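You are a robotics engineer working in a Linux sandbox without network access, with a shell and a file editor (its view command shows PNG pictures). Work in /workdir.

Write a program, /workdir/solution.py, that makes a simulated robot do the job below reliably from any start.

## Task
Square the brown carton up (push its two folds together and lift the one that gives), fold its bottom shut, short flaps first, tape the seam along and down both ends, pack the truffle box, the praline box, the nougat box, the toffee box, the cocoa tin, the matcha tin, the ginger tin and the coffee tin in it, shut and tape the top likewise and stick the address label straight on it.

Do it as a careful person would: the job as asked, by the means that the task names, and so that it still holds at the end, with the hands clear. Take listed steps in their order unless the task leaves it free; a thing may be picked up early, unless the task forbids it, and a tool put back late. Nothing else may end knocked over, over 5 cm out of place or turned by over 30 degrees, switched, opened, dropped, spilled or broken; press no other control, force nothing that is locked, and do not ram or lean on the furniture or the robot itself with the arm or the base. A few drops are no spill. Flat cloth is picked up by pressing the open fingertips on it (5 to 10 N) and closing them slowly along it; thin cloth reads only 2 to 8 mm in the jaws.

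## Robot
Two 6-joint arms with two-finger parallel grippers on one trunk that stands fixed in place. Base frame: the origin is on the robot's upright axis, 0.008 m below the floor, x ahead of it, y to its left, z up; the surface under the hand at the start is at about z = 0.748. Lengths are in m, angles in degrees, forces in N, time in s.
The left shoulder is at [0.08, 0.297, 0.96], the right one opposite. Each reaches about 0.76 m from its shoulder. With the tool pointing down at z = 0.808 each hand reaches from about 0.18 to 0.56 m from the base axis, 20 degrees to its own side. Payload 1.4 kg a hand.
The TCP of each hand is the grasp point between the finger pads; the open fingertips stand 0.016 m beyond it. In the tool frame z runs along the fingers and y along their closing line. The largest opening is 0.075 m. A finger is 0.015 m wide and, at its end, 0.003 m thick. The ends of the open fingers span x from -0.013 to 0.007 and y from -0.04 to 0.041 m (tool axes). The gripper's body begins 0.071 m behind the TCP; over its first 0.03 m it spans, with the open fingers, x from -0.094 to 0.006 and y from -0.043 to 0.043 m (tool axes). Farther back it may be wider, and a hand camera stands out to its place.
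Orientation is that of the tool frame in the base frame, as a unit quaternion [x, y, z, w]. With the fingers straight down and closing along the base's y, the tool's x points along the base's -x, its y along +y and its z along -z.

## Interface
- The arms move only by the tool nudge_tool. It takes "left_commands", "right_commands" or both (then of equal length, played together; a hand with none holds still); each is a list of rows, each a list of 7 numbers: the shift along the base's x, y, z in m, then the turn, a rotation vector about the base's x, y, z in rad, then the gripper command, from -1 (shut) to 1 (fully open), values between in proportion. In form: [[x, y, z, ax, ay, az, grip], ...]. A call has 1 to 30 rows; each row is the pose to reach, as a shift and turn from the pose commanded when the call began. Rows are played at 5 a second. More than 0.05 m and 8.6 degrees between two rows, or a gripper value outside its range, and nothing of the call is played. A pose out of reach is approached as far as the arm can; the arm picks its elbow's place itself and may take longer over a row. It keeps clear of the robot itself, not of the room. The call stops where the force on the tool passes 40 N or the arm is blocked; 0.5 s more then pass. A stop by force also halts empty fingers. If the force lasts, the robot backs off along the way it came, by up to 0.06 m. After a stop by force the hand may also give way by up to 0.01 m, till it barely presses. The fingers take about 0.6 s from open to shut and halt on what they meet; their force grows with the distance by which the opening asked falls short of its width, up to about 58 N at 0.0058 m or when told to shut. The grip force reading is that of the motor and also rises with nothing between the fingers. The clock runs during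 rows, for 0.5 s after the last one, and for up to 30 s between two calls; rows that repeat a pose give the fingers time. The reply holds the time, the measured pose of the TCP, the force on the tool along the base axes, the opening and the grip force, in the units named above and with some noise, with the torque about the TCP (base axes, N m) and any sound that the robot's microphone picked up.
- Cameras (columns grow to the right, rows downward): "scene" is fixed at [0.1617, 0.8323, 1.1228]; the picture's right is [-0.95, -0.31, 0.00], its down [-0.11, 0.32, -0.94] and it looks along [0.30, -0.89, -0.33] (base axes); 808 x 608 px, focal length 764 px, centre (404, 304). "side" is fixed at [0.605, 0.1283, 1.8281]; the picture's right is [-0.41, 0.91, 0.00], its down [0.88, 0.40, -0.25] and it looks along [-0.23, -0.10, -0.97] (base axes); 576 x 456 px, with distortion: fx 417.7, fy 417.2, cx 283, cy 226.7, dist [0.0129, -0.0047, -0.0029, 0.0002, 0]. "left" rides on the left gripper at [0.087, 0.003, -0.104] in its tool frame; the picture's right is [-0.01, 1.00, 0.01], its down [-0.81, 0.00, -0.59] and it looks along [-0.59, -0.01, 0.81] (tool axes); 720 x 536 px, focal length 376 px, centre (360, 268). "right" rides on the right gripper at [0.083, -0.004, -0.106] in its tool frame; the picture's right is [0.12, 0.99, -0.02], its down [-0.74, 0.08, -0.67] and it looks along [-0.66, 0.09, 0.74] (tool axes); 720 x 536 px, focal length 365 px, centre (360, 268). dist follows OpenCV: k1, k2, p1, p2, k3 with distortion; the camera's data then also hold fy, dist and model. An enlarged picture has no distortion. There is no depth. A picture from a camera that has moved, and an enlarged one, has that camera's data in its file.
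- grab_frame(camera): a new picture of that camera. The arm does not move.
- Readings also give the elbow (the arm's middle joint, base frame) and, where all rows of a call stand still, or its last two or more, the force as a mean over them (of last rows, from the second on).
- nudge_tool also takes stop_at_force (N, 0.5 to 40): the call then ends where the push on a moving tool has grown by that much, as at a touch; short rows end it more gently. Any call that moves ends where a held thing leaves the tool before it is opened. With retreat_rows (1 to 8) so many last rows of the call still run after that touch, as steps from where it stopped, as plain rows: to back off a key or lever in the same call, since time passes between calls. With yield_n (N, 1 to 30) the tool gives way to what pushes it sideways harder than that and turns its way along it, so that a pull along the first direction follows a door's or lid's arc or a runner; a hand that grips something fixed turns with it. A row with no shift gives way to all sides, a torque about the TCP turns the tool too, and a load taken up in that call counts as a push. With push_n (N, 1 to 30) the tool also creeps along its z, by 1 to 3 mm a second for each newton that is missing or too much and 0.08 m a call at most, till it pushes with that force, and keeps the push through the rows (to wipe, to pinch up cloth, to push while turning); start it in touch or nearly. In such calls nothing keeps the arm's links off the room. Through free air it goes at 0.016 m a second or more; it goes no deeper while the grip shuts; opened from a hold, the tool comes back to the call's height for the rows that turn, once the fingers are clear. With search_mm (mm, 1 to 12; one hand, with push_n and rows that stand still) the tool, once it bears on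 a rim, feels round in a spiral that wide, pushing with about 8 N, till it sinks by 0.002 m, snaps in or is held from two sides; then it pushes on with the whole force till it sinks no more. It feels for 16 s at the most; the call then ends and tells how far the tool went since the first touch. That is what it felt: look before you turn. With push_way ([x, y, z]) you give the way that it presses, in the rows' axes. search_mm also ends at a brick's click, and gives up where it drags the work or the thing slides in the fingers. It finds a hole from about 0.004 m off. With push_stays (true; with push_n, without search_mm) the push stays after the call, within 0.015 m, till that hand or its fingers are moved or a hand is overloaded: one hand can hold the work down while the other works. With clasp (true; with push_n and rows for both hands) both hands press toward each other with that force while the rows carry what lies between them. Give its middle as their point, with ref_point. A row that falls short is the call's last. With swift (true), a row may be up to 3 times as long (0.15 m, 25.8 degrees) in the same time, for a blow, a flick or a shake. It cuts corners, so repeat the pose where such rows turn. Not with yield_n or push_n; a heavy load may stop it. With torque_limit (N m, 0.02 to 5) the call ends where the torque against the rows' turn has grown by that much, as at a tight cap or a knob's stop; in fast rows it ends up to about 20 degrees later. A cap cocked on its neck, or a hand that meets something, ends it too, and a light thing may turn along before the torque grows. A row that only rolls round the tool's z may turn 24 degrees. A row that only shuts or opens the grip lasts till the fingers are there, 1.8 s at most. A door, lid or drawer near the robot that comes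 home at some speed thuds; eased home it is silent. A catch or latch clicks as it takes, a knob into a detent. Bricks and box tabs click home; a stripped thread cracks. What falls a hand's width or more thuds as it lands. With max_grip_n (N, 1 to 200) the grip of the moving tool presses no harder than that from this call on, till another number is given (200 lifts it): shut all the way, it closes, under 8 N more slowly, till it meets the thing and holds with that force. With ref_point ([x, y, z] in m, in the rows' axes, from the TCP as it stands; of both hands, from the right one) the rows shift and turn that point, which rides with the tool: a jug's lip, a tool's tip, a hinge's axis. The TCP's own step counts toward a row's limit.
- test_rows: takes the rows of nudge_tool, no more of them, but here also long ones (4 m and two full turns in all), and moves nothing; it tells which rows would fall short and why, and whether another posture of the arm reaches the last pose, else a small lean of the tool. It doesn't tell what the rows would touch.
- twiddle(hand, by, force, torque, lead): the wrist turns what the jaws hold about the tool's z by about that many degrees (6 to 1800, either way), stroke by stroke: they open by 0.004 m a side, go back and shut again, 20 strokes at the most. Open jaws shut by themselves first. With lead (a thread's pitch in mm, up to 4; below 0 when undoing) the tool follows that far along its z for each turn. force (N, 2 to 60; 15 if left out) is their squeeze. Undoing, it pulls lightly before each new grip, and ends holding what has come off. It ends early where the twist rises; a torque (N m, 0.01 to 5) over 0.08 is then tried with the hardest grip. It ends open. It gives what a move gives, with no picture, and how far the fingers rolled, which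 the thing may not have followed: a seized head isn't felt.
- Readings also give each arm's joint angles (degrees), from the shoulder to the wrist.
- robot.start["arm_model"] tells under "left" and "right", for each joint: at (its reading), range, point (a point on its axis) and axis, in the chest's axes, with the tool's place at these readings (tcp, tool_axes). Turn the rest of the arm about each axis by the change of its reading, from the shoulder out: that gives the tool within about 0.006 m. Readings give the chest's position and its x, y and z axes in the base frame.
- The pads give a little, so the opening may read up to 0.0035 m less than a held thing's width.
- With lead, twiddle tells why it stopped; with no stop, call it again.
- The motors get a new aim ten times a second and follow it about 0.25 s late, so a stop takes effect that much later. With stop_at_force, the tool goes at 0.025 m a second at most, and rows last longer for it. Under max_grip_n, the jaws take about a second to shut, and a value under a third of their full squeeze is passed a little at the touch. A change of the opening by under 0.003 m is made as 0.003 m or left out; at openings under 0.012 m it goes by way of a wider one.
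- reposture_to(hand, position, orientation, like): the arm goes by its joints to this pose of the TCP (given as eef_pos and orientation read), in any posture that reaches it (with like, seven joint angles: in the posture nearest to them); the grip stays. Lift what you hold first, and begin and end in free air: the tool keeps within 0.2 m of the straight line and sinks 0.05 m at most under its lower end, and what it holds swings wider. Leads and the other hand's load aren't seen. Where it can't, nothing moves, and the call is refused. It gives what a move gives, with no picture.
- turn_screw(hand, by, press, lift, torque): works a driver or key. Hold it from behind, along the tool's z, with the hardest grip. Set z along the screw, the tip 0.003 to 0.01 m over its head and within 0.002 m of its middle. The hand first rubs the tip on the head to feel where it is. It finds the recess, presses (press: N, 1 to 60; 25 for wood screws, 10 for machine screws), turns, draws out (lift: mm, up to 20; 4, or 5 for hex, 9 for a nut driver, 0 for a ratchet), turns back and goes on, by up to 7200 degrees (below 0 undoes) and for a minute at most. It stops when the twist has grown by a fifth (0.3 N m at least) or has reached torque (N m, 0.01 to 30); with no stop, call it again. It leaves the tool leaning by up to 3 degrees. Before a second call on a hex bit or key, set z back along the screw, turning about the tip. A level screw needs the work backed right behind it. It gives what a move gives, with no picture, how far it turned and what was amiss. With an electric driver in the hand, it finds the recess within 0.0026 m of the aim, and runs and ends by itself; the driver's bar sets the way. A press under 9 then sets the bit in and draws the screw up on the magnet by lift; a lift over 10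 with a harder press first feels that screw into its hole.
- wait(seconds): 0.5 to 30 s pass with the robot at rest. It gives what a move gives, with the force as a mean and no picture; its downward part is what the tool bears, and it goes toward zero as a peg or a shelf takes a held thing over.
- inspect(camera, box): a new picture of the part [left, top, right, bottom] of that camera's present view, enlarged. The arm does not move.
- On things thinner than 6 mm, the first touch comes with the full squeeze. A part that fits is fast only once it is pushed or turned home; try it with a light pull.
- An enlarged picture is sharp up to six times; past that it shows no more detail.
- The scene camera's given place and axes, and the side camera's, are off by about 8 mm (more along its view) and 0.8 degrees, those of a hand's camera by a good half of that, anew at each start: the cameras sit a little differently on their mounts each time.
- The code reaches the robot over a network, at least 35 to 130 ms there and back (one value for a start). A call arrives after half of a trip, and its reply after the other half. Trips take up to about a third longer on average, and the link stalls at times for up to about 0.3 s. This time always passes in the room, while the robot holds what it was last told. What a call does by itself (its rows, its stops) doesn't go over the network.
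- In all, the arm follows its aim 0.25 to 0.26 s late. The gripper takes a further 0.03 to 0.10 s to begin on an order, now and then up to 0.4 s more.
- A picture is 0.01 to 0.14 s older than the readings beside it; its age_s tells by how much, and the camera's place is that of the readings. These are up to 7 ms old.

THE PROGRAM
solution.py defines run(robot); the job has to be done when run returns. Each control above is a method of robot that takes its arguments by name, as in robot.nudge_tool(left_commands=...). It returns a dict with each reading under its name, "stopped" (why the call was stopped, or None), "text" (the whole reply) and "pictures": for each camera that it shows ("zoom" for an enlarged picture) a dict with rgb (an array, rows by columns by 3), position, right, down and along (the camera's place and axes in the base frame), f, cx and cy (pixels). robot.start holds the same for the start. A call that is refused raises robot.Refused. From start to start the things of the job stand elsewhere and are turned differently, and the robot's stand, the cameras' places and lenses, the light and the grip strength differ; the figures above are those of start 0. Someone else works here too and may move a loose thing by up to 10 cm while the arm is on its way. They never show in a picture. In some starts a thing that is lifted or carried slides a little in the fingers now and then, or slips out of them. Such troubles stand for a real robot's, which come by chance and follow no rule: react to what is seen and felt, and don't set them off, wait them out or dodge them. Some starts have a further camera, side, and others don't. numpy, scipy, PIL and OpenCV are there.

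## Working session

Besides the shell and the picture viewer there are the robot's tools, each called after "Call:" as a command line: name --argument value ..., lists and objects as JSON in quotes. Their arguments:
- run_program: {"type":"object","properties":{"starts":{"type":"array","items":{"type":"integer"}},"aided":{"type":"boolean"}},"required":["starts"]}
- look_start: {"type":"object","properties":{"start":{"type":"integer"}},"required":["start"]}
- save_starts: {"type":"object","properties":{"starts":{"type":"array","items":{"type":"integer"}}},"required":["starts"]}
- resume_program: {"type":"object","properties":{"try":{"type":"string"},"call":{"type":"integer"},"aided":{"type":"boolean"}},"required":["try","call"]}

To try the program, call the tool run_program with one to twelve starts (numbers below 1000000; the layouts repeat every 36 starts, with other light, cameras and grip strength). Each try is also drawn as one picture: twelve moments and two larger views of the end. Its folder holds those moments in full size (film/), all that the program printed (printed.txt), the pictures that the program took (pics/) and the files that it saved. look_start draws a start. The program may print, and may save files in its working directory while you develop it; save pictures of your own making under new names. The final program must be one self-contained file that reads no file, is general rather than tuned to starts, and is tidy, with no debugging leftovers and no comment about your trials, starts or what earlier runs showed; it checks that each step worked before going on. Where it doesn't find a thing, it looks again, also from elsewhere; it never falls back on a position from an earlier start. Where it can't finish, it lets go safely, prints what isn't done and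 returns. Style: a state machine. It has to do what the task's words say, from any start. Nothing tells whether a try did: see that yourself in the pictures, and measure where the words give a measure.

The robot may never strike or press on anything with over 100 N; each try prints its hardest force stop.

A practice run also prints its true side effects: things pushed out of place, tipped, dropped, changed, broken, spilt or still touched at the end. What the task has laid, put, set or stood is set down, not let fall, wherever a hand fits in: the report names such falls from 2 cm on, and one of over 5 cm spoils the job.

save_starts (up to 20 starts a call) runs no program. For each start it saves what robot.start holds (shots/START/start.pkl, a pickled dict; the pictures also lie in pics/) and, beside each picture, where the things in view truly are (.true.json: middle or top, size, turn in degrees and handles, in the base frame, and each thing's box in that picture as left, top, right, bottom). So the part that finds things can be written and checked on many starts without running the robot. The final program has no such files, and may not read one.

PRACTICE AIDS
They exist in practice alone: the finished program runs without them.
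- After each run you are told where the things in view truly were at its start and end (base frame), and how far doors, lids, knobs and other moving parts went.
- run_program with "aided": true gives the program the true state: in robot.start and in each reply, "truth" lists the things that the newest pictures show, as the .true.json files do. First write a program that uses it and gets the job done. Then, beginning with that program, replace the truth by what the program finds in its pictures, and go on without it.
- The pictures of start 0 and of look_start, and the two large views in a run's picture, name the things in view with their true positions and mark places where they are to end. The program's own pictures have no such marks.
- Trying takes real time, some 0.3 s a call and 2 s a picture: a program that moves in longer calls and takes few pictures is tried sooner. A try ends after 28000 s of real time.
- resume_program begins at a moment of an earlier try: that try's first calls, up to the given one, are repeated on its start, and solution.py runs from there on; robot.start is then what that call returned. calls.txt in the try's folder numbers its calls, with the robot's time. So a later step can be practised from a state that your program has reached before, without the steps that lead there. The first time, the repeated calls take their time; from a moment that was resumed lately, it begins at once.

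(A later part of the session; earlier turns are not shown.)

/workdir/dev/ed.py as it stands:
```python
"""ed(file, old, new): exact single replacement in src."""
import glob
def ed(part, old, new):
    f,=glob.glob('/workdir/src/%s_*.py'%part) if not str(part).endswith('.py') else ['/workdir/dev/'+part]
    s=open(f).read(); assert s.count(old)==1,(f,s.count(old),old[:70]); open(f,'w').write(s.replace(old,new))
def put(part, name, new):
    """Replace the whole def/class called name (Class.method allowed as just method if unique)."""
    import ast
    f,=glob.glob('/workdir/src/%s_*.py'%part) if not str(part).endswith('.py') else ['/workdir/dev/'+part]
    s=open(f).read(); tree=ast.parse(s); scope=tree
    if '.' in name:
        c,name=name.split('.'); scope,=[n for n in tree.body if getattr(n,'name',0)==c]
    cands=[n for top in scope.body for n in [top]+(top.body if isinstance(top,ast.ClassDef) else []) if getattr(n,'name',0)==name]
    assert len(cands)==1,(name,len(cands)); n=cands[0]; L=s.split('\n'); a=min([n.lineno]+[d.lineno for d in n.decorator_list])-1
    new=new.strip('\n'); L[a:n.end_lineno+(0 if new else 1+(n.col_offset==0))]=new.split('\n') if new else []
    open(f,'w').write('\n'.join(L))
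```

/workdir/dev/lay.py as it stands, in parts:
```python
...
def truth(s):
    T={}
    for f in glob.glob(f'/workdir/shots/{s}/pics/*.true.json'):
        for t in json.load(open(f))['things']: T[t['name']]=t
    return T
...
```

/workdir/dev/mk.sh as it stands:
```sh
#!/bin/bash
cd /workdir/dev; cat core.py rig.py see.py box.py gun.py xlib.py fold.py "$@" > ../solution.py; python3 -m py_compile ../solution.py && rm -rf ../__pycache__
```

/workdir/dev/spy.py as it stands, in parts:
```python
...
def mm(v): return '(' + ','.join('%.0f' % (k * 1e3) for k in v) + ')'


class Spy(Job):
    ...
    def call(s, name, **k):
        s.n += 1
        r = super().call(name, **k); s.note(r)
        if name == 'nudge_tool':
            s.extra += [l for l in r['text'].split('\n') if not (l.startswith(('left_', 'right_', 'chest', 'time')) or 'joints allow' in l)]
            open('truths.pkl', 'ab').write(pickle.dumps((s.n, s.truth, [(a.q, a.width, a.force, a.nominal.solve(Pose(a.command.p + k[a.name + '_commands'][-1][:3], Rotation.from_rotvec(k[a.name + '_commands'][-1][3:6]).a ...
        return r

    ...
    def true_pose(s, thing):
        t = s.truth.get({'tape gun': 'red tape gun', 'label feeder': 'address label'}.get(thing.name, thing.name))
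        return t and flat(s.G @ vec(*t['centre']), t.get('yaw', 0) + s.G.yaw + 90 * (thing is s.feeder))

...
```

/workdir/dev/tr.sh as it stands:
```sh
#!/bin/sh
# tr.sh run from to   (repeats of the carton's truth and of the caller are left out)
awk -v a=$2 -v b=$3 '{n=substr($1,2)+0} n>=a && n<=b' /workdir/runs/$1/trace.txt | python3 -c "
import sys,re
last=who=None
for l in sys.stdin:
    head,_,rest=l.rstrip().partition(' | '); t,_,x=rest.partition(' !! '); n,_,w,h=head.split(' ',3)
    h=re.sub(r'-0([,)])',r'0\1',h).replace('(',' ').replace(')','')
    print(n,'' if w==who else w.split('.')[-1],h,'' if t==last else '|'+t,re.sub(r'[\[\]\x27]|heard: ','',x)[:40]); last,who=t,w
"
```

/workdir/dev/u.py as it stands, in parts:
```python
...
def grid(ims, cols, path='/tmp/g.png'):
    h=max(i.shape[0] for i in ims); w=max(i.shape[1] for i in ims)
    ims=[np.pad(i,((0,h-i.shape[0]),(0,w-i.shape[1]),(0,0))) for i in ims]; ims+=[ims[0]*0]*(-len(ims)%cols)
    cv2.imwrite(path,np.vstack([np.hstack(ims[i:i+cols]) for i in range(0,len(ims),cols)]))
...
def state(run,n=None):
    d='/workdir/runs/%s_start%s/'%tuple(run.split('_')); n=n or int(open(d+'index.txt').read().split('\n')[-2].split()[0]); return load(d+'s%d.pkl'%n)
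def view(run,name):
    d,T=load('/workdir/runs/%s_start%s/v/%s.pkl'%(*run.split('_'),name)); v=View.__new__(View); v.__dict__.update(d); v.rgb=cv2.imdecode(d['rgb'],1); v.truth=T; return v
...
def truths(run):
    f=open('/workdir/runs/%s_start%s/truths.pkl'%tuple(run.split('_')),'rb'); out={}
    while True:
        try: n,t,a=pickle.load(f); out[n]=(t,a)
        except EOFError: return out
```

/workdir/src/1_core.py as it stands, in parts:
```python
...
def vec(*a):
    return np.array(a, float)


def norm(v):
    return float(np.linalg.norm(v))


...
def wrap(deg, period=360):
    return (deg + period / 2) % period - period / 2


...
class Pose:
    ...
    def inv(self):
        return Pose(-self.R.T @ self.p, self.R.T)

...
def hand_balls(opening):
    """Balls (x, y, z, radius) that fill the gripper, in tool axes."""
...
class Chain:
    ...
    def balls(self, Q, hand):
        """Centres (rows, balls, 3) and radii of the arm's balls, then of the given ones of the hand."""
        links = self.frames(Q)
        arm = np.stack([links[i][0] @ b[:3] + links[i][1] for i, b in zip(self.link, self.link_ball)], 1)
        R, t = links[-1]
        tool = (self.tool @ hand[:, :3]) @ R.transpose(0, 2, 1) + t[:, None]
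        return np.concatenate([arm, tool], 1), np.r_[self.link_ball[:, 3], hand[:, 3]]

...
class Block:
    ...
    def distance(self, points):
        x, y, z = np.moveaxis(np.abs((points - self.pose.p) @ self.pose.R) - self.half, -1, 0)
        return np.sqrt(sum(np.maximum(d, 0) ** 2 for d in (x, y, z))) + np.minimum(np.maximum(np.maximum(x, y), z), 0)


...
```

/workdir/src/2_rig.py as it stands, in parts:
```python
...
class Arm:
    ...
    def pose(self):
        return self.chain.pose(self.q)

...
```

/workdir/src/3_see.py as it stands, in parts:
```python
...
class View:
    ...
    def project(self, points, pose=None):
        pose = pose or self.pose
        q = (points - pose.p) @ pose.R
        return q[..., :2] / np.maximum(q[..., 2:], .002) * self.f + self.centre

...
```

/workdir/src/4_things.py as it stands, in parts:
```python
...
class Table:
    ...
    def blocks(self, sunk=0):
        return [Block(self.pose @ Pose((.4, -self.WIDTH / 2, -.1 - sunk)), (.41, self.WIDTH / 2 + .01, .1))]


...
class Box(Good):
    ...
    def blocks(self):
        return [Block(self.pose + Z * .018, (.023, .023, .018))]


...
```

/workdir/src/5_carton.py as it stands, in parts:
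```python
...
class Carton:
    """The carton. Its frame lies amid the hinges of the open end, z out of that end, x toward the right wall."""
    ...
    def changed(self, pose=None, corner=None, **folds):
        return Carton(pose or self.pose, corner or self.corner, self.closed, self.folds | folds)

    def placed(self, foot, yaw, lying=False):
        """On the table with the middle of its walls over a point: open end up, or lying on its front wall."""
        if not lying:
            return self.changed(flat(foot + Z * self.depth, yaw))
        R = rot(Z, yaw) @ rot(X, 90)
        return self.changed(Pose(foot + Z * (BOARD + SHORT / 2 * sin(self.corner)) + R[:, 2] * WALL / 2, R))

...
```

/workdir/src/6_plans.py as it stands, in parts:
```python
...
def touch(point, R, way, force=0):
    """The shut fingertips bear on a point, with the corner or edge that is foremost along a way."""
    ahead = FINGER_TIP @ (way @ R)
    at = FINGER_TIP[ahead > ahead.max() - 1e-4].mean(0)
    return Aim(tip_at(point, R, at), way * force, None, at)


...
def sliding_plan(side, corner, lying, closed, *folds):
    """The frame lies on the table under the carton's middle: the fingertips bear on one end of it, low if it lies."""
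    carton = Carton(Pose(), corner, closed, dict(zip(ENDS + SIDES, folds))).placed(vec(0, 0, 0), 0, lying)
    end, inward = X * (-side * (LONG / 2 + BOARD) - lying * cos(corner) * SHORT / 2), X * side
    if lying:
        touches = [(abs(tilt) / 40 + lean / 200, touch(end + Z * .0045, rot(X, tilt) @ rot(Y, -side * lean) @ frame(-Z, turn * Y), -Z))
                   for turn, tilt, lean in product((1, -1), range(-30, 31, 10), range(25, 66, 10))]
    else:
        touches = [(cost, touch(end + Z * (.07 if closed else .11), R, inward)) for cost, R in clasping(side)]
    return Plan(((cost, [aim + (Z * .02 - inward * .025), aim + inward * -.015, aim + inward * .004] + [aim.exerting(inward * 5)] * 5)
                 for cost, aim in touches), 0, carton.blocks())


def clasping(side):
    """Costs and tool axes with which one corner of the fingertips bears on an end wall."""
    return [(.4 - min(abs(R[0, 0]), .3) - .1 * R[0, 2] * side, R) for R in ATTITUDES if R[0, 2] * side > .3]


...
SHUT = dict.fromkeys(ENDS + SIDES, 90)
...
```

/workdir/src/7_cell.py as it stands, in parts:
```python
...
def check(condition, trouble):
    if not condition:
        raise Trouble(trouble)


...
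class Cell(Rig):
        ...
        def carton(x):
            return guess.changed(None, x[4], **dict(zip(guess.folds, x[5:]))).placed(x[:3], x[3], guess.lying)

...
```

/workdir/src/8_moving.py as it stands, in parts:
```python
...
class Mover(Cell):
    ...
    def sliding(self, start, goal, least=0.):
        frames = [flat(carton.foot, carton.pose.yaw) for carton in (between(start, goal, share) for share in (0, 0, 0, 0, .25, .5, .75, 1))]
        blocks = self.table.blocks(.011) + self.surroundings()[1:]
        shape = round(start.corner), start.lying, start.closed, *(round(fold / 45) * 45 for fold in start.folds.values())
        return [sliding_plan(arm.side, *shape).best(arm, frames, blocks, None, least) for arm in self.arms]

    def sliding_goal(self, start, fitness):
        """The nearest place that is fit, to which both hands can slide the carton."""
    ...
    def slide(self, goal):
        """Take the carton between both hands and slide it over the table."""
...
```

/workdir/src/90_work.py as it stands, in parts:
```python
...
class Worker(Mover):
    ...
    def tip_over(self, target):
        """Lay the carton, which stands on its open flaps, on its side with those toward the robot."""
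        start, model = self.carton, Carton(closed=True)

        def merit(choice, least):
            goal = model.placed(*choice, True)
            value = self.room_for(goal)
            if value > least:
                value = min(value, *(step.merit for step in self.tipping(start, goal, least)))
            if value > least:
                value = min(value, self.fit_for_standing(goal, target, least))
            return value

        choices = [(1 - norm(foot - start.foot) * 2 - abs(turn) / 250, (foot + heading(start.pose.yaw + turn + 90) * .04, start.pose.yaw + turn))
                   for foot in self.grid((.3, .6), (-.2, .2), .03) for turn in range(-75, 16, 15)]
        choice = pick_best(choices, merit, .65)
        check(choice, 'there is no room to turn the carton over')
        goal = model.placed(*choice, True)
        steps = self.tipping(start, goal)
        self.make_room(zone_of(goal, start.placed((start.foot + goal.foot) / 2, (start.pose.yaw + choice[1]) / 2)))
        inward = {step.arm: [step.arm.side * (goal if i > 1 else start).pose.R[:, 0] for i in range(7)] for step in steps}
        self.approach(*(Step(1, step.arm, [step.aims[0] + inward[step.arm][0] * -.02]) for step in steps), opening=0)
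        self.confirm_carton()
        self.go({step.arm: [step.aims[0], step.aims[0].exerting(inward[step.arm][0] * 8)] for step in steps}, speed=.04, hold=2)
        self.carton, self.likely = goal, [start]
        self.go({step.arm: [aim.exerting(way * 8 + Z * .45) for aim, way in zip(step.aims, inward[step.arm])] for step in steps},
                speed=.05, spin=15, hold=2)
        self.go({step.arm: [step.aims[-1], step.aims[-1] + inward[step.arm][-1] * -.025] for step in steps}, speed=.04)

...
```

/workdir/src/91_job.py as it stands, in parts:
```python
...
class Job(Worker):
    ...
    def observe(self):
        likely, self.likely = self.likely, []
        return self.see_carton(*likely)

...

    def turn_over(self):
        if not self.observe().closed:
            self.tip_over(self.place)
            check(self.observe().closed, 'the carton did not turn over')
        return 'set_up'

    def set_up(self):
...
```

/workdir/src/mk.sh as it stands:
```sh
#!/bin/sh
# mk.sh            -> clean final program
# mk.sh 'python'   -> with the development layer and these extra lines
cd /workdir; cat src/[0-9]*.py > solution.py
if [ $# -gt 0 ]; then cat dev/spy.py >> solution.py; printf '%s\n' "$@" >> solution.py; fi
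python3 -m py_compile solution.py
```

```bash
cd /workdir/dev; ./q <<'E'
from ed import *
ed(6,"touches = [(cost, touch(end + Z * (.07 if closed else .11), R, inward)) for cost, R in clasping(side)]","touches = [(cost, touch(end + Z * (carton.depth - .028), R, inward)) for cost, R in clasping(side, .05)]")
ed(6,"def clasping(side):","def clasping(side, least=.3):")
ed(6,"if R[0, 2] * side > .3]","if R[0, 2] * side > least]")
from u import *
job=state('067_1',381); c=job.carton
for c in (c, c.changed(front=45,back=45), Carton(closed=True,folds=SHUT)):
  goal=c.placed(vec(.45,-.11,job.table.z),-55)
  for yaw in (-45,-30):
    print('yaw',yaw,' x:',*['%7d'%x for x in range(400,561,40)])
    for y in range(-200,-59,60):
        r=[]
        for x in range(400,561,40):
            s=c.placed(vec(x/1e3,y/1e3,job.table.z),yaw)
            r.append('%3d/%3d'%tuple(max(-1,100*k.merit) for k in job.sliding(s,goal)))
        print('y',y,'     ',*r)
E
```

```text
yaw -45  x:     400     440     480     520     560
y -200        99/ 51  99/ 51  99/ 51  99/ 51  99/ 42
y -140        99/ 95  99/ 77  99/ 54  99/ 51  99/ 51
y -80        98/ 95  99/ 95  99/ 86  99/ 69  99/ 51
yaw -30  x:     400     440     480     520     560
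y -200        98/ 45  99/ 17  99/ -1  99/ -1  99/ -1
y -140        98/ 51  99/ 51  99/ 29  99/ 19  99/ -1
y -80        98/ 51  99/ 51  99/ 51  99/ 42  99/ 12
yaw -45  x:     400     440     480     520     560
y -200        99/ 51  99/ 51  99/ 51  99/ 51  99/ 42
y -140        99/ 95  99/ 77  99/ 54  99/ 51  99/ 51
y -80        98/ 95  99/ 95  99/ 86  99/ 69  99/ 51
yaw -30  x:     400     440     480     520     560
y -200        98/ 45  99/ 17  99/ -1  99/ -1  99/ -1
y -140        98/ 51  99/ 51  99/ 29  99/ 19  99/ -1
y -80        98/ 51  99/ 51  99/ 51  99/ 42  99/ 12
yaw -45  x:     400     440     480     520     560
y -200        97/ 64  98/ 49  99/ 46  99/ 48  99/ 17
y -140        97/ 94  98/ 94  98/ 56  99/ 48  99/ 48
y -80        85/ 94  98/ 94  98/ 86  99/ 63  99/ 48
yaw -30  x:     400     440     480     520     560
y -200        75/ 46  97/ 19  98/ -1  99/ -1  99/ -1
y -140        75/ 49  97/ 48  98/ 25  98/ -1  99/ -1
y -80        75/ 69  97/ 48  98/ 48  98/  5  98/ -1
```

```bash
cd /workdir/dev; ./q <<'E'
from ed import *
ed(90,'''        check(choice, 'there is no room to turn the carton over')
''','''        if start.pose.yaw > -60 and (not choice or merit(choice, 0) < .4):
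            return self.slide(self.sliding_goal(start, lambda goal, _: (start.pose.yaw - goal.pose.yaw) / 50))
        check(choice, 'there is no room to turn the carton over')
''')
ed(90,'''on its side with those toward the robot."""''','''on its side with those toward the robot, or first slide it round for that."""''')
put(91,'Job.turn_over','''    def turn_over(self):
        if self.observe().closed:
            return 'set_up'
        self.tip_over(self.place)
        return 'turn_over'
''')
E
cd /workdir; src/mk.sh "def UNTIL(job): return job.done>=4 or sum(job.failures.values())>1 or job.n>620" "RESUME=381" "def HOOK(job): job.failures.clear()"
```

```text
(no output)
```

Call:
resume_program --try "067_start1" --call 381 --aided true

```text
start 1: the program ran to its end; ended at 1004 s after 258 calls; force stops 0; side effects: none; picture: runs/068_start1/film.png
truly, at the start (base frame, m): brown carton middle [0.449, 0.033, 0.741], turned -77.0 degrees; truffle box middle [0.644, 0.073, 0.757], turned 122.0 degrees; brown carton inside top [0.406, 0.023, 0.823], turned -77.0 degrees; praline box middle [0.416, 0.324, 0.757], turned 47.0 degrees; nougat box middle [0.547, 0.418, 0.757], turned -84.0 degrees; toffee box middle [0.671, 0.206, 0.757], turned -5.0 degrees; cocoa tin middle [0.755, 0.239, 0.758], turned -164.0 degrees; matcha tin middle [0.541, 0.311, 0.758], turned -94.0 degrees; ginger tin middle [0.357, 0.407, 0.758], turned -153.0 degrees; coffee tin middle [0.512, 0.193, 0.758], turned 143.0 degrees; address label middle [0.443, -0.511, 0.814], turned -115.0 degrees; label feeder middle [0.473, -0.525, 0.777], turned -115.0 degrees; red tape gun middle [0.495, -0.345, 0.768], turned -4.0 degrees; brown carton right bottom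 flap middle [0.407, -0.177, 0.744], turned to -0.0 degrees (shut 90.0, open 0.0); brown carton back bottom flap middle [0.395, -0.143, 0.751], turned to 0.0 degrees (shut 90.0, open 0.0); brown carton left wall middle [0.442, 0.067, 0.748], turned to 2.0 degrees (shut 90.0, open 0.0)
truly, at the end (base frame, m): brown carton middle [0.497, 0.005, 0.792], turned -121.0 degrees; truffle box middle [0.413, -0.031, 0.769], turned 61.0 degrees; praline box middle [0.482, 0.037, 0.763], turned 49.0 degrees; nougat box middle [0.353, 0.021, 0.764], turned 168.0 degrees; toffee box middle [0.399, 0.095, 0.764], turned 62.0 degrees; cocoa tin middle [0.44, 0.068, 0.764], turned 68.0 degrees; matcha tin middle [0.541, 0.311, 0.758], turned -94.0 degrees; ginger tin middle [0.437, 0.01, 0.764], turned -94.0 degrees; coffee tin middle [0.397, 0.406, 0.758], turned 143.0 degrees; address label middle [0.443, -0.511, 0.814], turned -115.0 degrees; brown carton back top flap middle [0.354, 0.083, 0.883], turned to 0.9 degrees (shut 90.0, open 0.0); brown carton right top flap middle [0.365, -0.057, 0.879], turned to -1.4 degrees (shut 90.0, open 0.0); brown carton left top flap middle [0.485, 0.144, 0.879], turned to 0.1 degrees (shut 90.0, open 0.0); brown carton back wall middle [0.354, 0.083, 0.792], turned to 92.4 degrees (shut 90.0, open 0.0); brown carton front top flap middle [0.498, 0.005, 0.883], turned to -0.3 degrees (shut 90.0, open 0.0); brown carton right wall middle [0.366, -0.056, 0.792], turned to 87.6 degrees (shut 90.0, open 0.0)
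truly, parts that move: brown carton right bottom flap turns from 90 (shut) to 0 (open) degrees: -0 at the start, -0 to 90 on the way, 89.7 at the end; brown carton back bottom flap turns from 90 (shut) to 0 (open) degrees: 0 at the start, 0 to 90.1 on the way, 90 at the end; brown carton left wall turns from 90 (shut) to 0 (open) degrees: 2 at the start, 2 to 87.7 on the way, 87.6 at the end; brown carton left bottom flap turns from 90 (shut) to 0 (open) degrees: 90 at the start, 89.7 to 90 on the way, 89.7 at the end; brown carton back wall turns from 90 (shut) to 0 (open) degrees: 92.4 at the start, 92.4 to 92.4 on the way, 92.4 at the end; brown carton back top flap turns from 90 (shut) to 0 (open) degrees: 0 at the start, 0 to 1.3 on the way, 0.9 at the end; brown carton left top flap turns from 90 (shut) to 0 (open) degrees: 0.1 at the start, 0.1 to 0.1 on the way, 0.1 at the end; brown carton front bottom flap turns from 90 (shut) to 0 (open) degrees: 90.2 at the start, 90 to 90.2 on the way, 90 at the end
596 grasp.jaws None ['stops so far: 1']
  !! 597 lift.back_off None ['stops so far: 1']
  !! 598 stow.travel None ['stops so far: 1']
  !! 599 stow.settle None ['stops so far: 1']
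  !! 600 stow.settle None ['stops so far: 1']
  !! 603 lower.travel None ['stops so far: 1']
  !! 604 lower.settle None ['stops so far: 1']
  !! 605 lower.settle None ['stops so far: 1']
  !! 606 stow.lower None ['stops so far: 1']
  !! 607 lower.settle None ['the left forearm leant on something, up to 8 N', 'stops so far: 1']
  !! 608 lower.settle None ['the left forearm leant on something, up to 13 N', 'stops so far: 1']
  !! 609 stow.lower stopped in row 2 (left hand): the arm was blocked (forearm on something outside); the commanded pose is now the measured one ['the left forearm leant on something, up to 13 N', 'stops so far: 2', 'stopped in row 2 (left hand): the arm was blocked (forearm on something outside); the comm']
  !! 610 stow.release None ['the left forearm leant on something, up to 8 N', 'stops so far: 2']
  !! 611 pack.stow None ['stops so far: 2']
  !! 612 pack.stow None ['stops so far: 2']
= pack -> pack #612 961s cpu15
  !! 613 grasp.travel None ['stops so far: 2']
  !! 614 grasp.settle None ['stops so far: 2']
  !! 615 grasp.settle None ['stops so far: 2']
  !! 617 take_good.grasp None ['stops so far: 2']
  !! 618 grasp.settle None ['stops so far: 2']
  !! 619 grasp.settle None ['stops so far: 2']
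  !! 620 grasp.jaws None ['stops so far: 2']
  !! 621 lift.back_off None ['stops so far: 2']
  !! 622 stow.travel None ['stops so far: 2']
  !! 623 stow.settle None ['stops so far: 2']
  #625 CONF 0.53 (427,41,53) y-121 UP c90 f1/-3/0/-1 | T(426,46,53) y-121 t90 c88 f-1/0/1/-0
pack: the carton has shifted
  !! 626 step.recover None ['stops so far: 2']
  !! 627 step.recover None ['stops so far: 2']
  !! 628 step.recover None ['stops so far: 2']
  !! 629 lower.travel None ['stops so far: 2']
  !! 630 lower.settle None ['stops so far: 2']
  !! 631 put_down.lower None ['stops so far: 2']
  !! 632 lower.settle None ['stops so far: 2']
  !! 633 put_down.lower None ['stops so far: 2']
  !! 634 put_down.release None ['stops so far: 2']
  !! 635 set_good_aside.put_down None ['stops so far: 2']
  !! 636 see_carton.travel None ['stops so far: 2']
  #639 see 0.49 (425,41,54) y-121 UP c90 f2/-4/1/1 | T(426,46,53) y-121 t90 c88 f-1/0/1/-0
= pack -> pack #639 1004s cpu18
Not done: packing the goods, folding its top, taping its top, sticking the label on, putting the tape gun back
```

```bash
cd /workdir/dev; sed -i "s/l.startswith(('left_', 'right_', 'chest', 'time'))/l.startswith(('left_', 'right_', 'chest', 'time', 'stops so far'))/" spy.py; sed -i "s/|heard: '/|heard: |,? ?stops so far: .'/" tr.sh; grep -v "\['stops so far: .'\]" ../runs/068_start1/printed.txt | cut -c1-170 | head -30; ./tr.sh 068_start1 386 425
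```

```text
resumed 067_start1 381.0
  #385 see 0.70 (447,-137,130) y-41 UP c89 f90/90/92/89 | T(446,-138,132) y-41 t90 c88 f90/90/90/90
= turn_over -> turn_over #393 585s cpu2
  #398 see 0.75 (465,-125,130) y-68 UP c88 f90/90/91/89 | T(444,-115,132) y-68 t90 c88 f90/90/90/90
= turn_over -> turn_over #408 614s cpu4
  #413 see 0.68 (491,-94,83) y-70 LY c90 f-0/1/1/0 | T(497,-85,149) y-70 t180 c88 f0/0/0/0
= turn_over -> set_up #413 621s cpu4
  #429 see 0.49 (427,51,53) y-120 UP c90 f3/-0/1/-2 | T(427,56,53) y-120 t90 c88 f0/0/1/-3
= set_up -> set_up #429 646s cpu7
= set_up -> pack #429 646s cpu9
= pack -> pack #452 691s cpu10
  #455 toffee box off (-6,5) 1
= pack -> pack #475 736s cpu10
  #479 truffle box off (-3,5) 1
  #487 CONF 0.41 (423,50,54) y-115 UP c90 f4/-0/2/-4 | T(424,41,53) y-115 t90 c88 f-1/0/1/-5
pack: the carton has shifted
  #501 see 0.51 (423,44,53) y-115 UP c90 f-1/-4/2/-6 | T(424,41,53) y-115 t90 c88 f-1/0/1/-5
= pack -> pack #501 781s cpu13
  !! 519 lower.settle None ['the left forearm leant on something, up to 5 N']
  !! 520 lower.settle None ['the left forearm leant on something, up to 8 N']
  !! 521 stow.lower None ['the left forearm leant on something, up to 10 N']
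  !! 522 stow.release None ['the left forearm leant on something, up to 16 N']
  !! 523 pack.stow None ['the left forearm leant on something, up to 11 N']
  !! 524 pack.stow None ['the left forearm leant on something, up to 8 N']
  !! 525 pack.stow None ['the left forearm leant on something, up to 9 N']
  !! 526 stow.settle None ['the left forearm leant on something, up to 10 N']
  !! 527 pack.stow stopped in row 8 (left hand): the arm was blocked (forearm on something outside); the commanded pose is now the measured one ['the left forearm leant o
= pack -> pack #528 828s cpu13
= pack -> pack #559 878s cpu14
  !! 561 grasp.travel None ['stops so far: 1', 'stops so far: 1']
#386 travel l 339,-35,170 e -1,1,4 F 0,0,-2 w0 r 564,-236,173 e 1,1,2 F -1,0,1 w0 |T(446,-138,132) y-41 t90 c88 f90/90/90/90 
#387 settle l 340,-36,164 e -1,0,-1 F 0,1,0 w0 r 562,-237,170 e -1,0,-1 F -1,1,0 w0  
#391 slide l 359,-61,154 e 1,-2,1 F -3,3,0 w0 r 533,-215,150 e -3,0,-3 F 2,-2,-1 w0 |T(446,-137,132) y-41 t90 c88 f90/90/90/90 
#392  l 419,-19,153 e -3,-1,1 F -3,4,0 w0 r 493,-238,147 e -5,4,-5 F 1,-4,0 w0 |T(444,-115,132) y-68 t90 c88 f90/90/90/90 
#393 back_off l 415,4,162 e 1,-2,-1 F 2,0,-2 w0 r 505,-266,157 e -1,0,-6 F 2,-1,-2 w0  
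#395 travel l 386,59,274 e -1,2,3 F -1,1,-2 w74 r 378,-232,259 e 0,0,-3 F -1,-1,-3 w74  
#400 travel l 364,-11,155 e -1,1,4 F 0,0,1 w1 r 470,-281,153 e 0,-1,1 F 0,-2,1 w0  
#401 settle l 364,-10,150 e 0,2,0 F 0,1,1 w1 r 470,-280,152 e 0,0,0 F -1,0,-1 w0  
#402  l 365,-12,148 e 1,0,-2 F 0,1,1 w1  
#406 tip_over l 369,-40,162 e 1,-4,4 F -4,8,0 w1 r 454,-252,156 e -2,4,-2 F 4,-7,-1 w0 |T(445,-116,132) y-68 t90 c88 f90/90/90/90 
#407  l 472,23,140 e 4,-2,2 F -3,7,2 w1 r 554,-189,146 e -3,5,8 F 2,-6,1 w0 |T(495,-85,150) y-71 t178 c88 f0/0/0/90 
#408  l 461,46,132 e 2,-3,-6 F 1,0,-1 w1 r 566,-215,139 e 0,3,1 F -5,2,0 w0 |T(497,-85,149) y-70 t180 c88 f0/0/0/90 
#410 travel l 379,79,263 e 0,0,0 F 0,-1,-1 w75 r 414,-222,261 e 1,-1,-1 F -3,-1,-2 w75 |T(497,-85,149) y-70 t180 c88 f0/0/0/0 
#414 travel r 370,-164,181 e 0,-2,1 F 0,-1,1 w45 l 289,453,243 e 1,0,1 F 2,1,0 w75 |T(497,-85,149) y-70 t180 c88 f0/0/1/0 
#415 settle r 370,-160,181 e 0,1,0 F 0,0,0 w45  
#419 pinch r 392,-117,158 e -3,0,-2 F -1,0,0 w45  
#420 settle r 397,-116,159 e 1,1,0 F -2,-1,0 w45  
#421 jaws r 411,-111,190 e 15,6,30 F 0,0,2 w3 |T(503,-82,151) y-70 t174 c88 f0/0/1/-13 
#422 carry_toward r 504,26,156 e -3,7,6 F -1,-1,1 w2 |T(500,-31,92) y-119 t90 c88 f0/90/0/90 
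#423 settle r 506,24,156 e 0,4,6 F 1,1,4 w2 |T(501,-31,92) y-120 t90 c88 f0/90/0/90 
#424 unpinch r 508,22,154 e 1,3,4 F 1,1,2 w35 |T(501,-31,92) y-120 t90 c88 f0/90/-3/90 
#425 back_off r 502,6,180 e 2,-1,-11 F -3,-2,0 w35  
```

View /workdir/runs/068_start1/film.png

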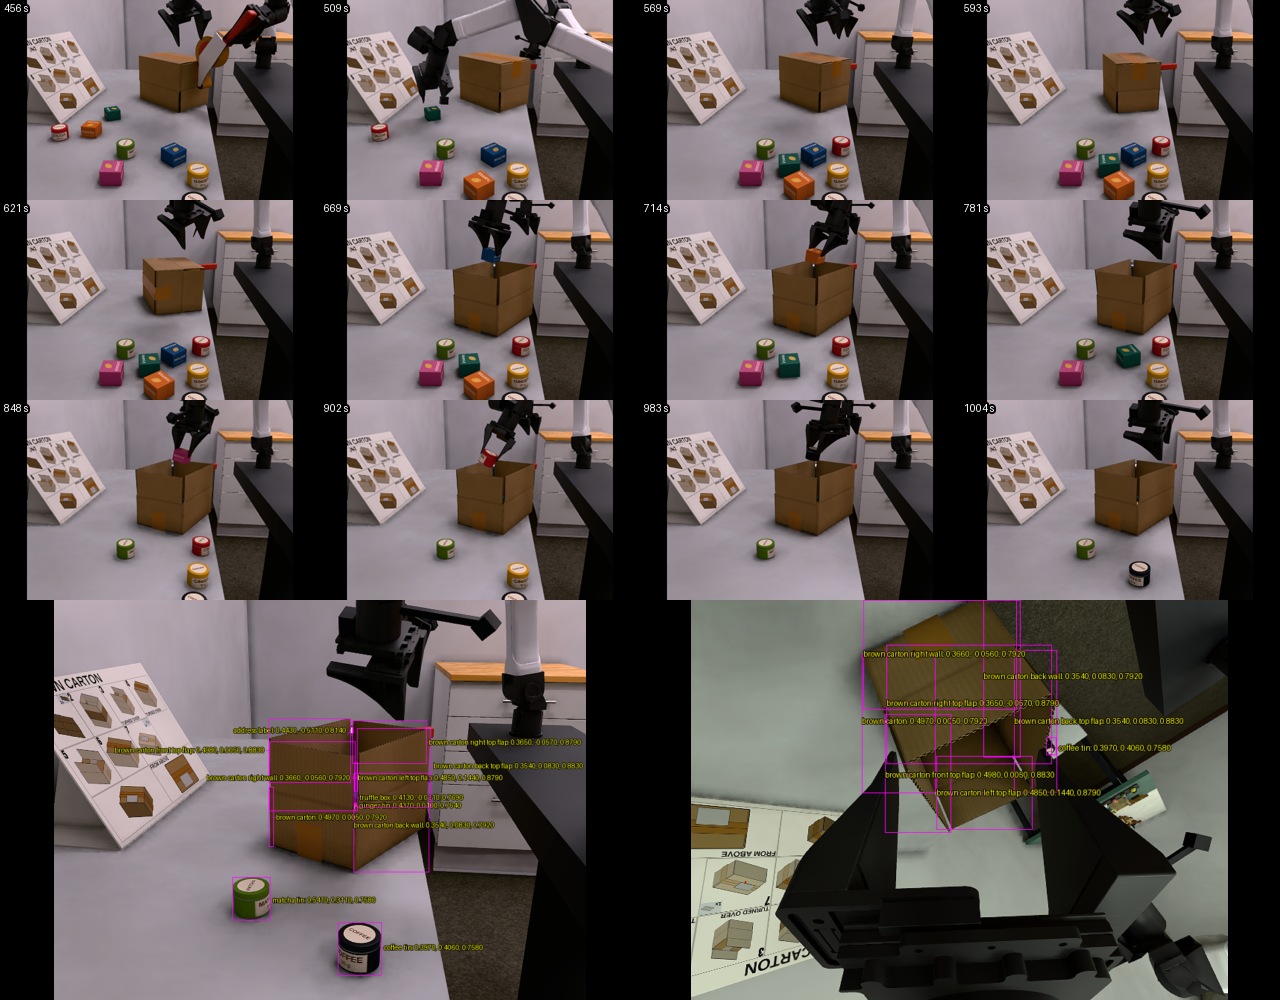

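```bash
cd /workdir/dev; sed -n 139,160p ../src/1_core.py; ./tr.sh 068_start1 442 452; ./tr.sh 068_start1 465 475; ./tr.sh 068_start1 515 528;  ./q <<'E'
from u import *
job=state('068_1',501); T=truths('068_1'); L=job.left
for n,s in ((444,429),(467,452),(519,501),(521,501),(550,528),(580,559),(606,559),(608,559)):
    while n not in T: n+=1
    c=state('068_1',s).carton; q=T[n][1][0][0]; p=L.chain.pose(q); l=c.pose.inv()@p
    cs,r=L.chain.balls(q,hand_balls(.05)); k=len(L.chain.link)
    d=np.min([b.distance(cs[0]) for b in c.blocks()],0)-r
    print(n,np.degrees(q).round(),mm(l.p),'z',l.R[:,2].round(2),'x',l.R[:,0].round(2),'link',mm(d[k-5:k]),'hand',mm([d[k+8:].min()]),d[k+8:].argmin()+8, [mm(x) for x in c.pose.inv()@cs[0,k-3:k]])
E
```

```text
        self.points = chest @ np.array(model['point'])[used]
        self.axes = np.array([unit(chest.R @ model['axis'][i]) for i in used])
        self.tool = chest @ Pose(model['tcp'], Rotation.from_matrix(np.array(model['tool_axes']).T).as_matrix())
        self.tool, self.points, self.axes = self.joints(self.LEVEL)
        self.zero = self.LEVEL
        base, shoulder, elbow, pitch, yaw, roll = self.points
        self.base, self.shoulder = base, shoulder
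        self.upper, self.fore, self.neck = norm(elbow - shoulder), norm(pitch - elbow), yaw[0] - pitch[0]
        self.bend = math.atan2(pitch[2] - elbow[2], pitch[0] - elbow[0])
        centre = vec(yaw[0], roll[1], roll[2])
        self.wrist = self.tool.inv() @ centre
        self.sign = np.sign([self.axes[0, 2], 1, 1, 1, self.axes[4, 2], self.axes[5, 0]])
        links = [(1, shoulder + (elbow - shoulder) * s, .048) for s in (0, .25, .5, .75, 1)]
        links += [(2, pitch - X * d, .04) for d in (0, .05, .1, .15, .2)]
        links += [(3, centre + Z * .055, .04), (3, (pitch + centre) / 2 + Z * .035, .036)]
        self.link, self.link_ball = [k[0] for k in links], np.array([[*k[1], k[2]] for k in links])

    def frames(self, Q):
        """Turn and shift of each link for rows of joint angles."""
        R, t, out = np.eye(3)[None], np.zeros((1, 3)), []
        for axis, point, a in zip(self.axes, self.points, (np.atleast_2d(Q) - self.zero).T):
            K = np.array([[0, -axis[2], axis[1]], [axis[2], 0, -axis[0]], [-axis[1], axis[0], 0]])
#442 travel l 447,59,223 e -1,0,0 F 1,-1,0 w45 |T(427,56,53) y-120 t90 c88 f0/0/1/-3 
#443 lower l 458,70,38 e -2,1,5 F -4,2,0 w45  
#444 settle l 459,69,32 e -1,0,-1 F -2,0,-1 w45  
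#445 lower l 460,68,24 e 1,0,-2 F 5,-3,1 w45  
#446 release l 460,68,24 e 0,-1,-2 F 2,-1,0 w57  
#447 stow l 459,69,47 e -1,0,-7 F -1,1,-2 w57  
#448  l 430,85,50 e 2,-1,-3 F 2,-2,0 w0  
#449  l 443,77,28 e 0,-2,0 F -1,1,1 w0  
#450 settle l 443,78,29 e 1,0,0 F -1,0,0 w0  
#451 stow l 443,78,28 e 1,-1,-1 F 0,0,0 w52 |T(431,53,53) y-120 t90 c88 f0/0/1/-3 
#452  l 449,59,218 e 1,1,-5 F -1,1,-1 w52  
#465 lower l 430,88,42 e 4,-2,9 F 0,1,1 w45 |T(431,53,53) y-120 t90 c88 f0/0/1/-3 
#466 settle l 424,91,31 e -2,1,-2 F -1,1,0 w45 |T(432,51,53) y-121 t90 c88 f0/0/1/-3 
#467  l 425,90,30 e 0,0,-3 F 0,-1,0 w45  
#468 lower l 425,89,26 e -1,-1,0 F -1,2,1 w45 |T(432,50,53) y-121 t90 c88 f0/0/1/-3 
#469 release l 425,90,23 e -1,0,-3 F 1,0,0 w57  
#470 stow l 421,92,46 e -4,2,-8 F -3,4,0 w57 |T(430,51,53) y-121 t90 c88 f0/0/1/-3 
#471  l 452,73,53 e -5,1,-1 F -1,1,0 w0 |T(435,42,53) y-117 t90 c88 f0/0/1/-3 
#472  l 442,82,24 e -1,2,-6 F 2,-2,0 w0 |T(437,37,53) y-115 t90 c88 f0/0/1/-3 
#473 settle l 441,82,28 e -2,2,-1 F 1,-1,0 w0  
#474 stow l 441,80,30 e -2,0,1 F 1,-1,0 w50 |T(424,41,53) y-115 t90 c88 f0/0/1/-3 
#475  l 431,71,221 e 0,1,-2 F 4,-6,0 w50 |T(424,41,53) y-115 t90 c88 f-1/0/1/-5 
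#515 settle l 427,21,223 e -2,0,-1 F 0,0,-2 w45 |T(424,41,53) y-115 t90 c88 f-1/0/1/-5 
#516  l 429,20,228 e 0,-1,4 F -2,1,-2 w45  
#517  l 429,21,223 e 0,0,0 F -4,1,-2 w45  
#518 lower l 429,-1,51 e 2,-6,17 F -1,-1,3 w45 |T(424,41,53) y-115 t90 c88 f-1/0/1/-6 
#519 settle l 430,0,49 e 3,-5,16 F -4,1,7 w45   the left forearm leant on something, up
#520  l 433,-2,48 e 6,-7,14 F -5,3,9 w46 |T(424,41,53) y-115 t90 c88 f-1/0/1/-8  the left forearm leant on something, up
#521 lower l 440,-4,45 e 13,-9,19 F -4,2,11 w45 |T(424,41,53) y-115 t90 c88 f-1/0/1/-10  the left forearm leant on something, up
#522 release l 449,-4,41 e 22,-9,15 F -3,0,7 w57 |T(432,38,63) y-115 t82 c88 f-1/0/1/5  the left forearm leant on something, up
#523 stow l 442,3,43 e 15,-2,-11 F -2,0,2 w57 |T(428,40,58) y-115 t86 c88 f-1/0/1/-2  the left forearm leant on something, up
#524  l 414,18,41 e 20,-3,-13 F 4,-1,4 w45 |T(424,42,53) y-115 t90 c88 f-1/0/1/-2  the left forearm leant on something, up
#525  l 428,7,39 e 19,-6,10 F -4,3,7 w45 |T(424,42,53) y-115 t90 c88 f-1/0/1/-10  the left forearm leant on something, up
#526 settle l 426,7,39 e 17,-6,10 F 1,1,9 w45   the left forearm leant on something, up
#527 stow l 443,2,38 e 0,0,0 F -1,0,7 w49 |T(426,41,56) y-115 t88 c88 f-1/0/1/-6 stopped in row 8 (left hand): the arm wa
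#528  l 420,23,216 e -9,2,-7 F -4,2,-3 w49 |T(425,42,53) y-115 t90 c88 f-1/0/1/-3  
444 [ 29.  50.  75.  55. 100.  89.] (-26,19,-57) z [-0.17 -0.01 -0.98] x [ 0.99 -0.   -0.17] link (128,157,193,-5,40) hand (4) 18 ['(-37,-142,305)', '(-42,75,114)', '(-41,56,151)']
467 [ 43.  49.  86.  50. 109. -76.] (-31,-20,-58) z [-0.34 -0.   -0.94] x [-0.94  0.    0.34] link (108,146,189,-9,17) hand (2) 33 ['(36,-152,298)', '(80,33,79)', '(76,17,117)']
519 [26. 50. 79. 49. 69. 91.] (34,25,-38) z [ 0.36  0.03 -0.93] x [ 0.93 -0.01  0.36] link (119,150,188,-14,32) hand (6) 19 ['(-70,-137,301)', '(-66,76,103)', '(-67,54,139)']
521 [26. 52. 77. 47. 69. 91.] (34,35,-43) z [ 0.36  0.05 -0.93] x [ 0.93 -0.02  0.36] link (114,145,182,-19,27) hand (-3) 19 ['(-70,-133,296)', '(-66,82,100)', '(-67,59,135)']
550 [ 41.  44.  88.  46.  80. -74.] (27,-24,-63) z [ 0.17 -0.02 -0.99] x [-0.99 -0.   -0.17] link (130,169,211,23,59) hand (3) 19 ['(1,-165,316)', '(57,33,110)', '(51,13,146)']
580 [ 47.  34.  70.  73. 113. -78.] (-18,-3,125) z [-0.35  0.19 -0.92] x [-0.92  0.12  0.37] link (243,266,294,149,189) hand (52) 13 ['(7,-225,381)', '(100,11,264)', '(92,-9,300)']
606 [26. 51. 77. 52. 70. 80.] (29,12,-38) z [ 0.34 -0.01 -0.94] x [ 0.93 -0.18  0.33] link (121,151,188,-13,33) hand (3) 19 ['(-70,-137,301)', '(-66,76,104)', '(-67,56,141)']
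608 [26. 51. 78. 51. 70. 81.] (31,16,-41) z [ 0.34  0.01 -0.94] x [ 0.93 -0.18  0.33] link (118,148,185,-16,30) hand (0) 19 ['(-69,-135,299)', '(-66,78,101)', '(-66,57,138)']
```

```bash
cd /workdir/dev; ./q <<'E'
from u import *
job=state('068_1',639); T=truths('068_1'); c=job.carton
for g in job.goods:
    if g.packed: t=job.true_pose(g); l=c.pose.inv()@t; print(g.name,mm(l.p),'%.0f'%wrap(l.yaw,90), job.truth[g.name]['size'], job.truth[g.name].get('tilt'))
def over(run,name,arm,n,w=640):
    job=state(run); T=truths(run); v=view(run,name); a=job.arms[arm]
    while n not in T: n-=1
    cs,r=a.chain.balls(T[n][1][arm][0],hand_balls(.05)); k=len(a.chain.link); im=np.ascontiguousarray((255*(v.rgb[:,:,::-1]/255.)**.5).astype(np.uint8))
    for p,rr in list(zip(cs[0],r))[5:k]+list(zip(cs[0],r))[k+32:k+34]:
        cv2.circle(im,tuple(v.project(p).astype(int).tolist()),int(rr*v.f/((p-v.pose.p)@v.pose.R[:,2])),(0,255,0),1)
    c=v.project(cs[0,k-1]); s=.13*v.f/norm(cs[0,k-1]-v.pose.p)
    return cv2.resize(cv2.getRectSubPix(im,(int(2*s),int(2*s)),tuple(map(float,c))),(450,450))
grid([over('068_1','434s' if 0 else '405s',1,405),over('067_1','391s',0,391),over('068_1','418s',1,418)],3)
E
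```

```text
truffle box (67,27,-74) 1 [0.046, 0.046, 0.036] 90
praline box (-27,52,-80) -11 [0.046, 0.046, 0.036] 5
nougat box (52,-52,-79) 18 [0.046, 0.046, 0.036] 0
toffee box (-35,-49,-79) 2 [0.046, 0.046, 0.036] 8
cocoa tin (-32,-0,-79) 8 [0.047, 0.047, 0.037] 7
ginger tin (19,26,-79) 26 [0.047, 0.047, 0.037] 6
```

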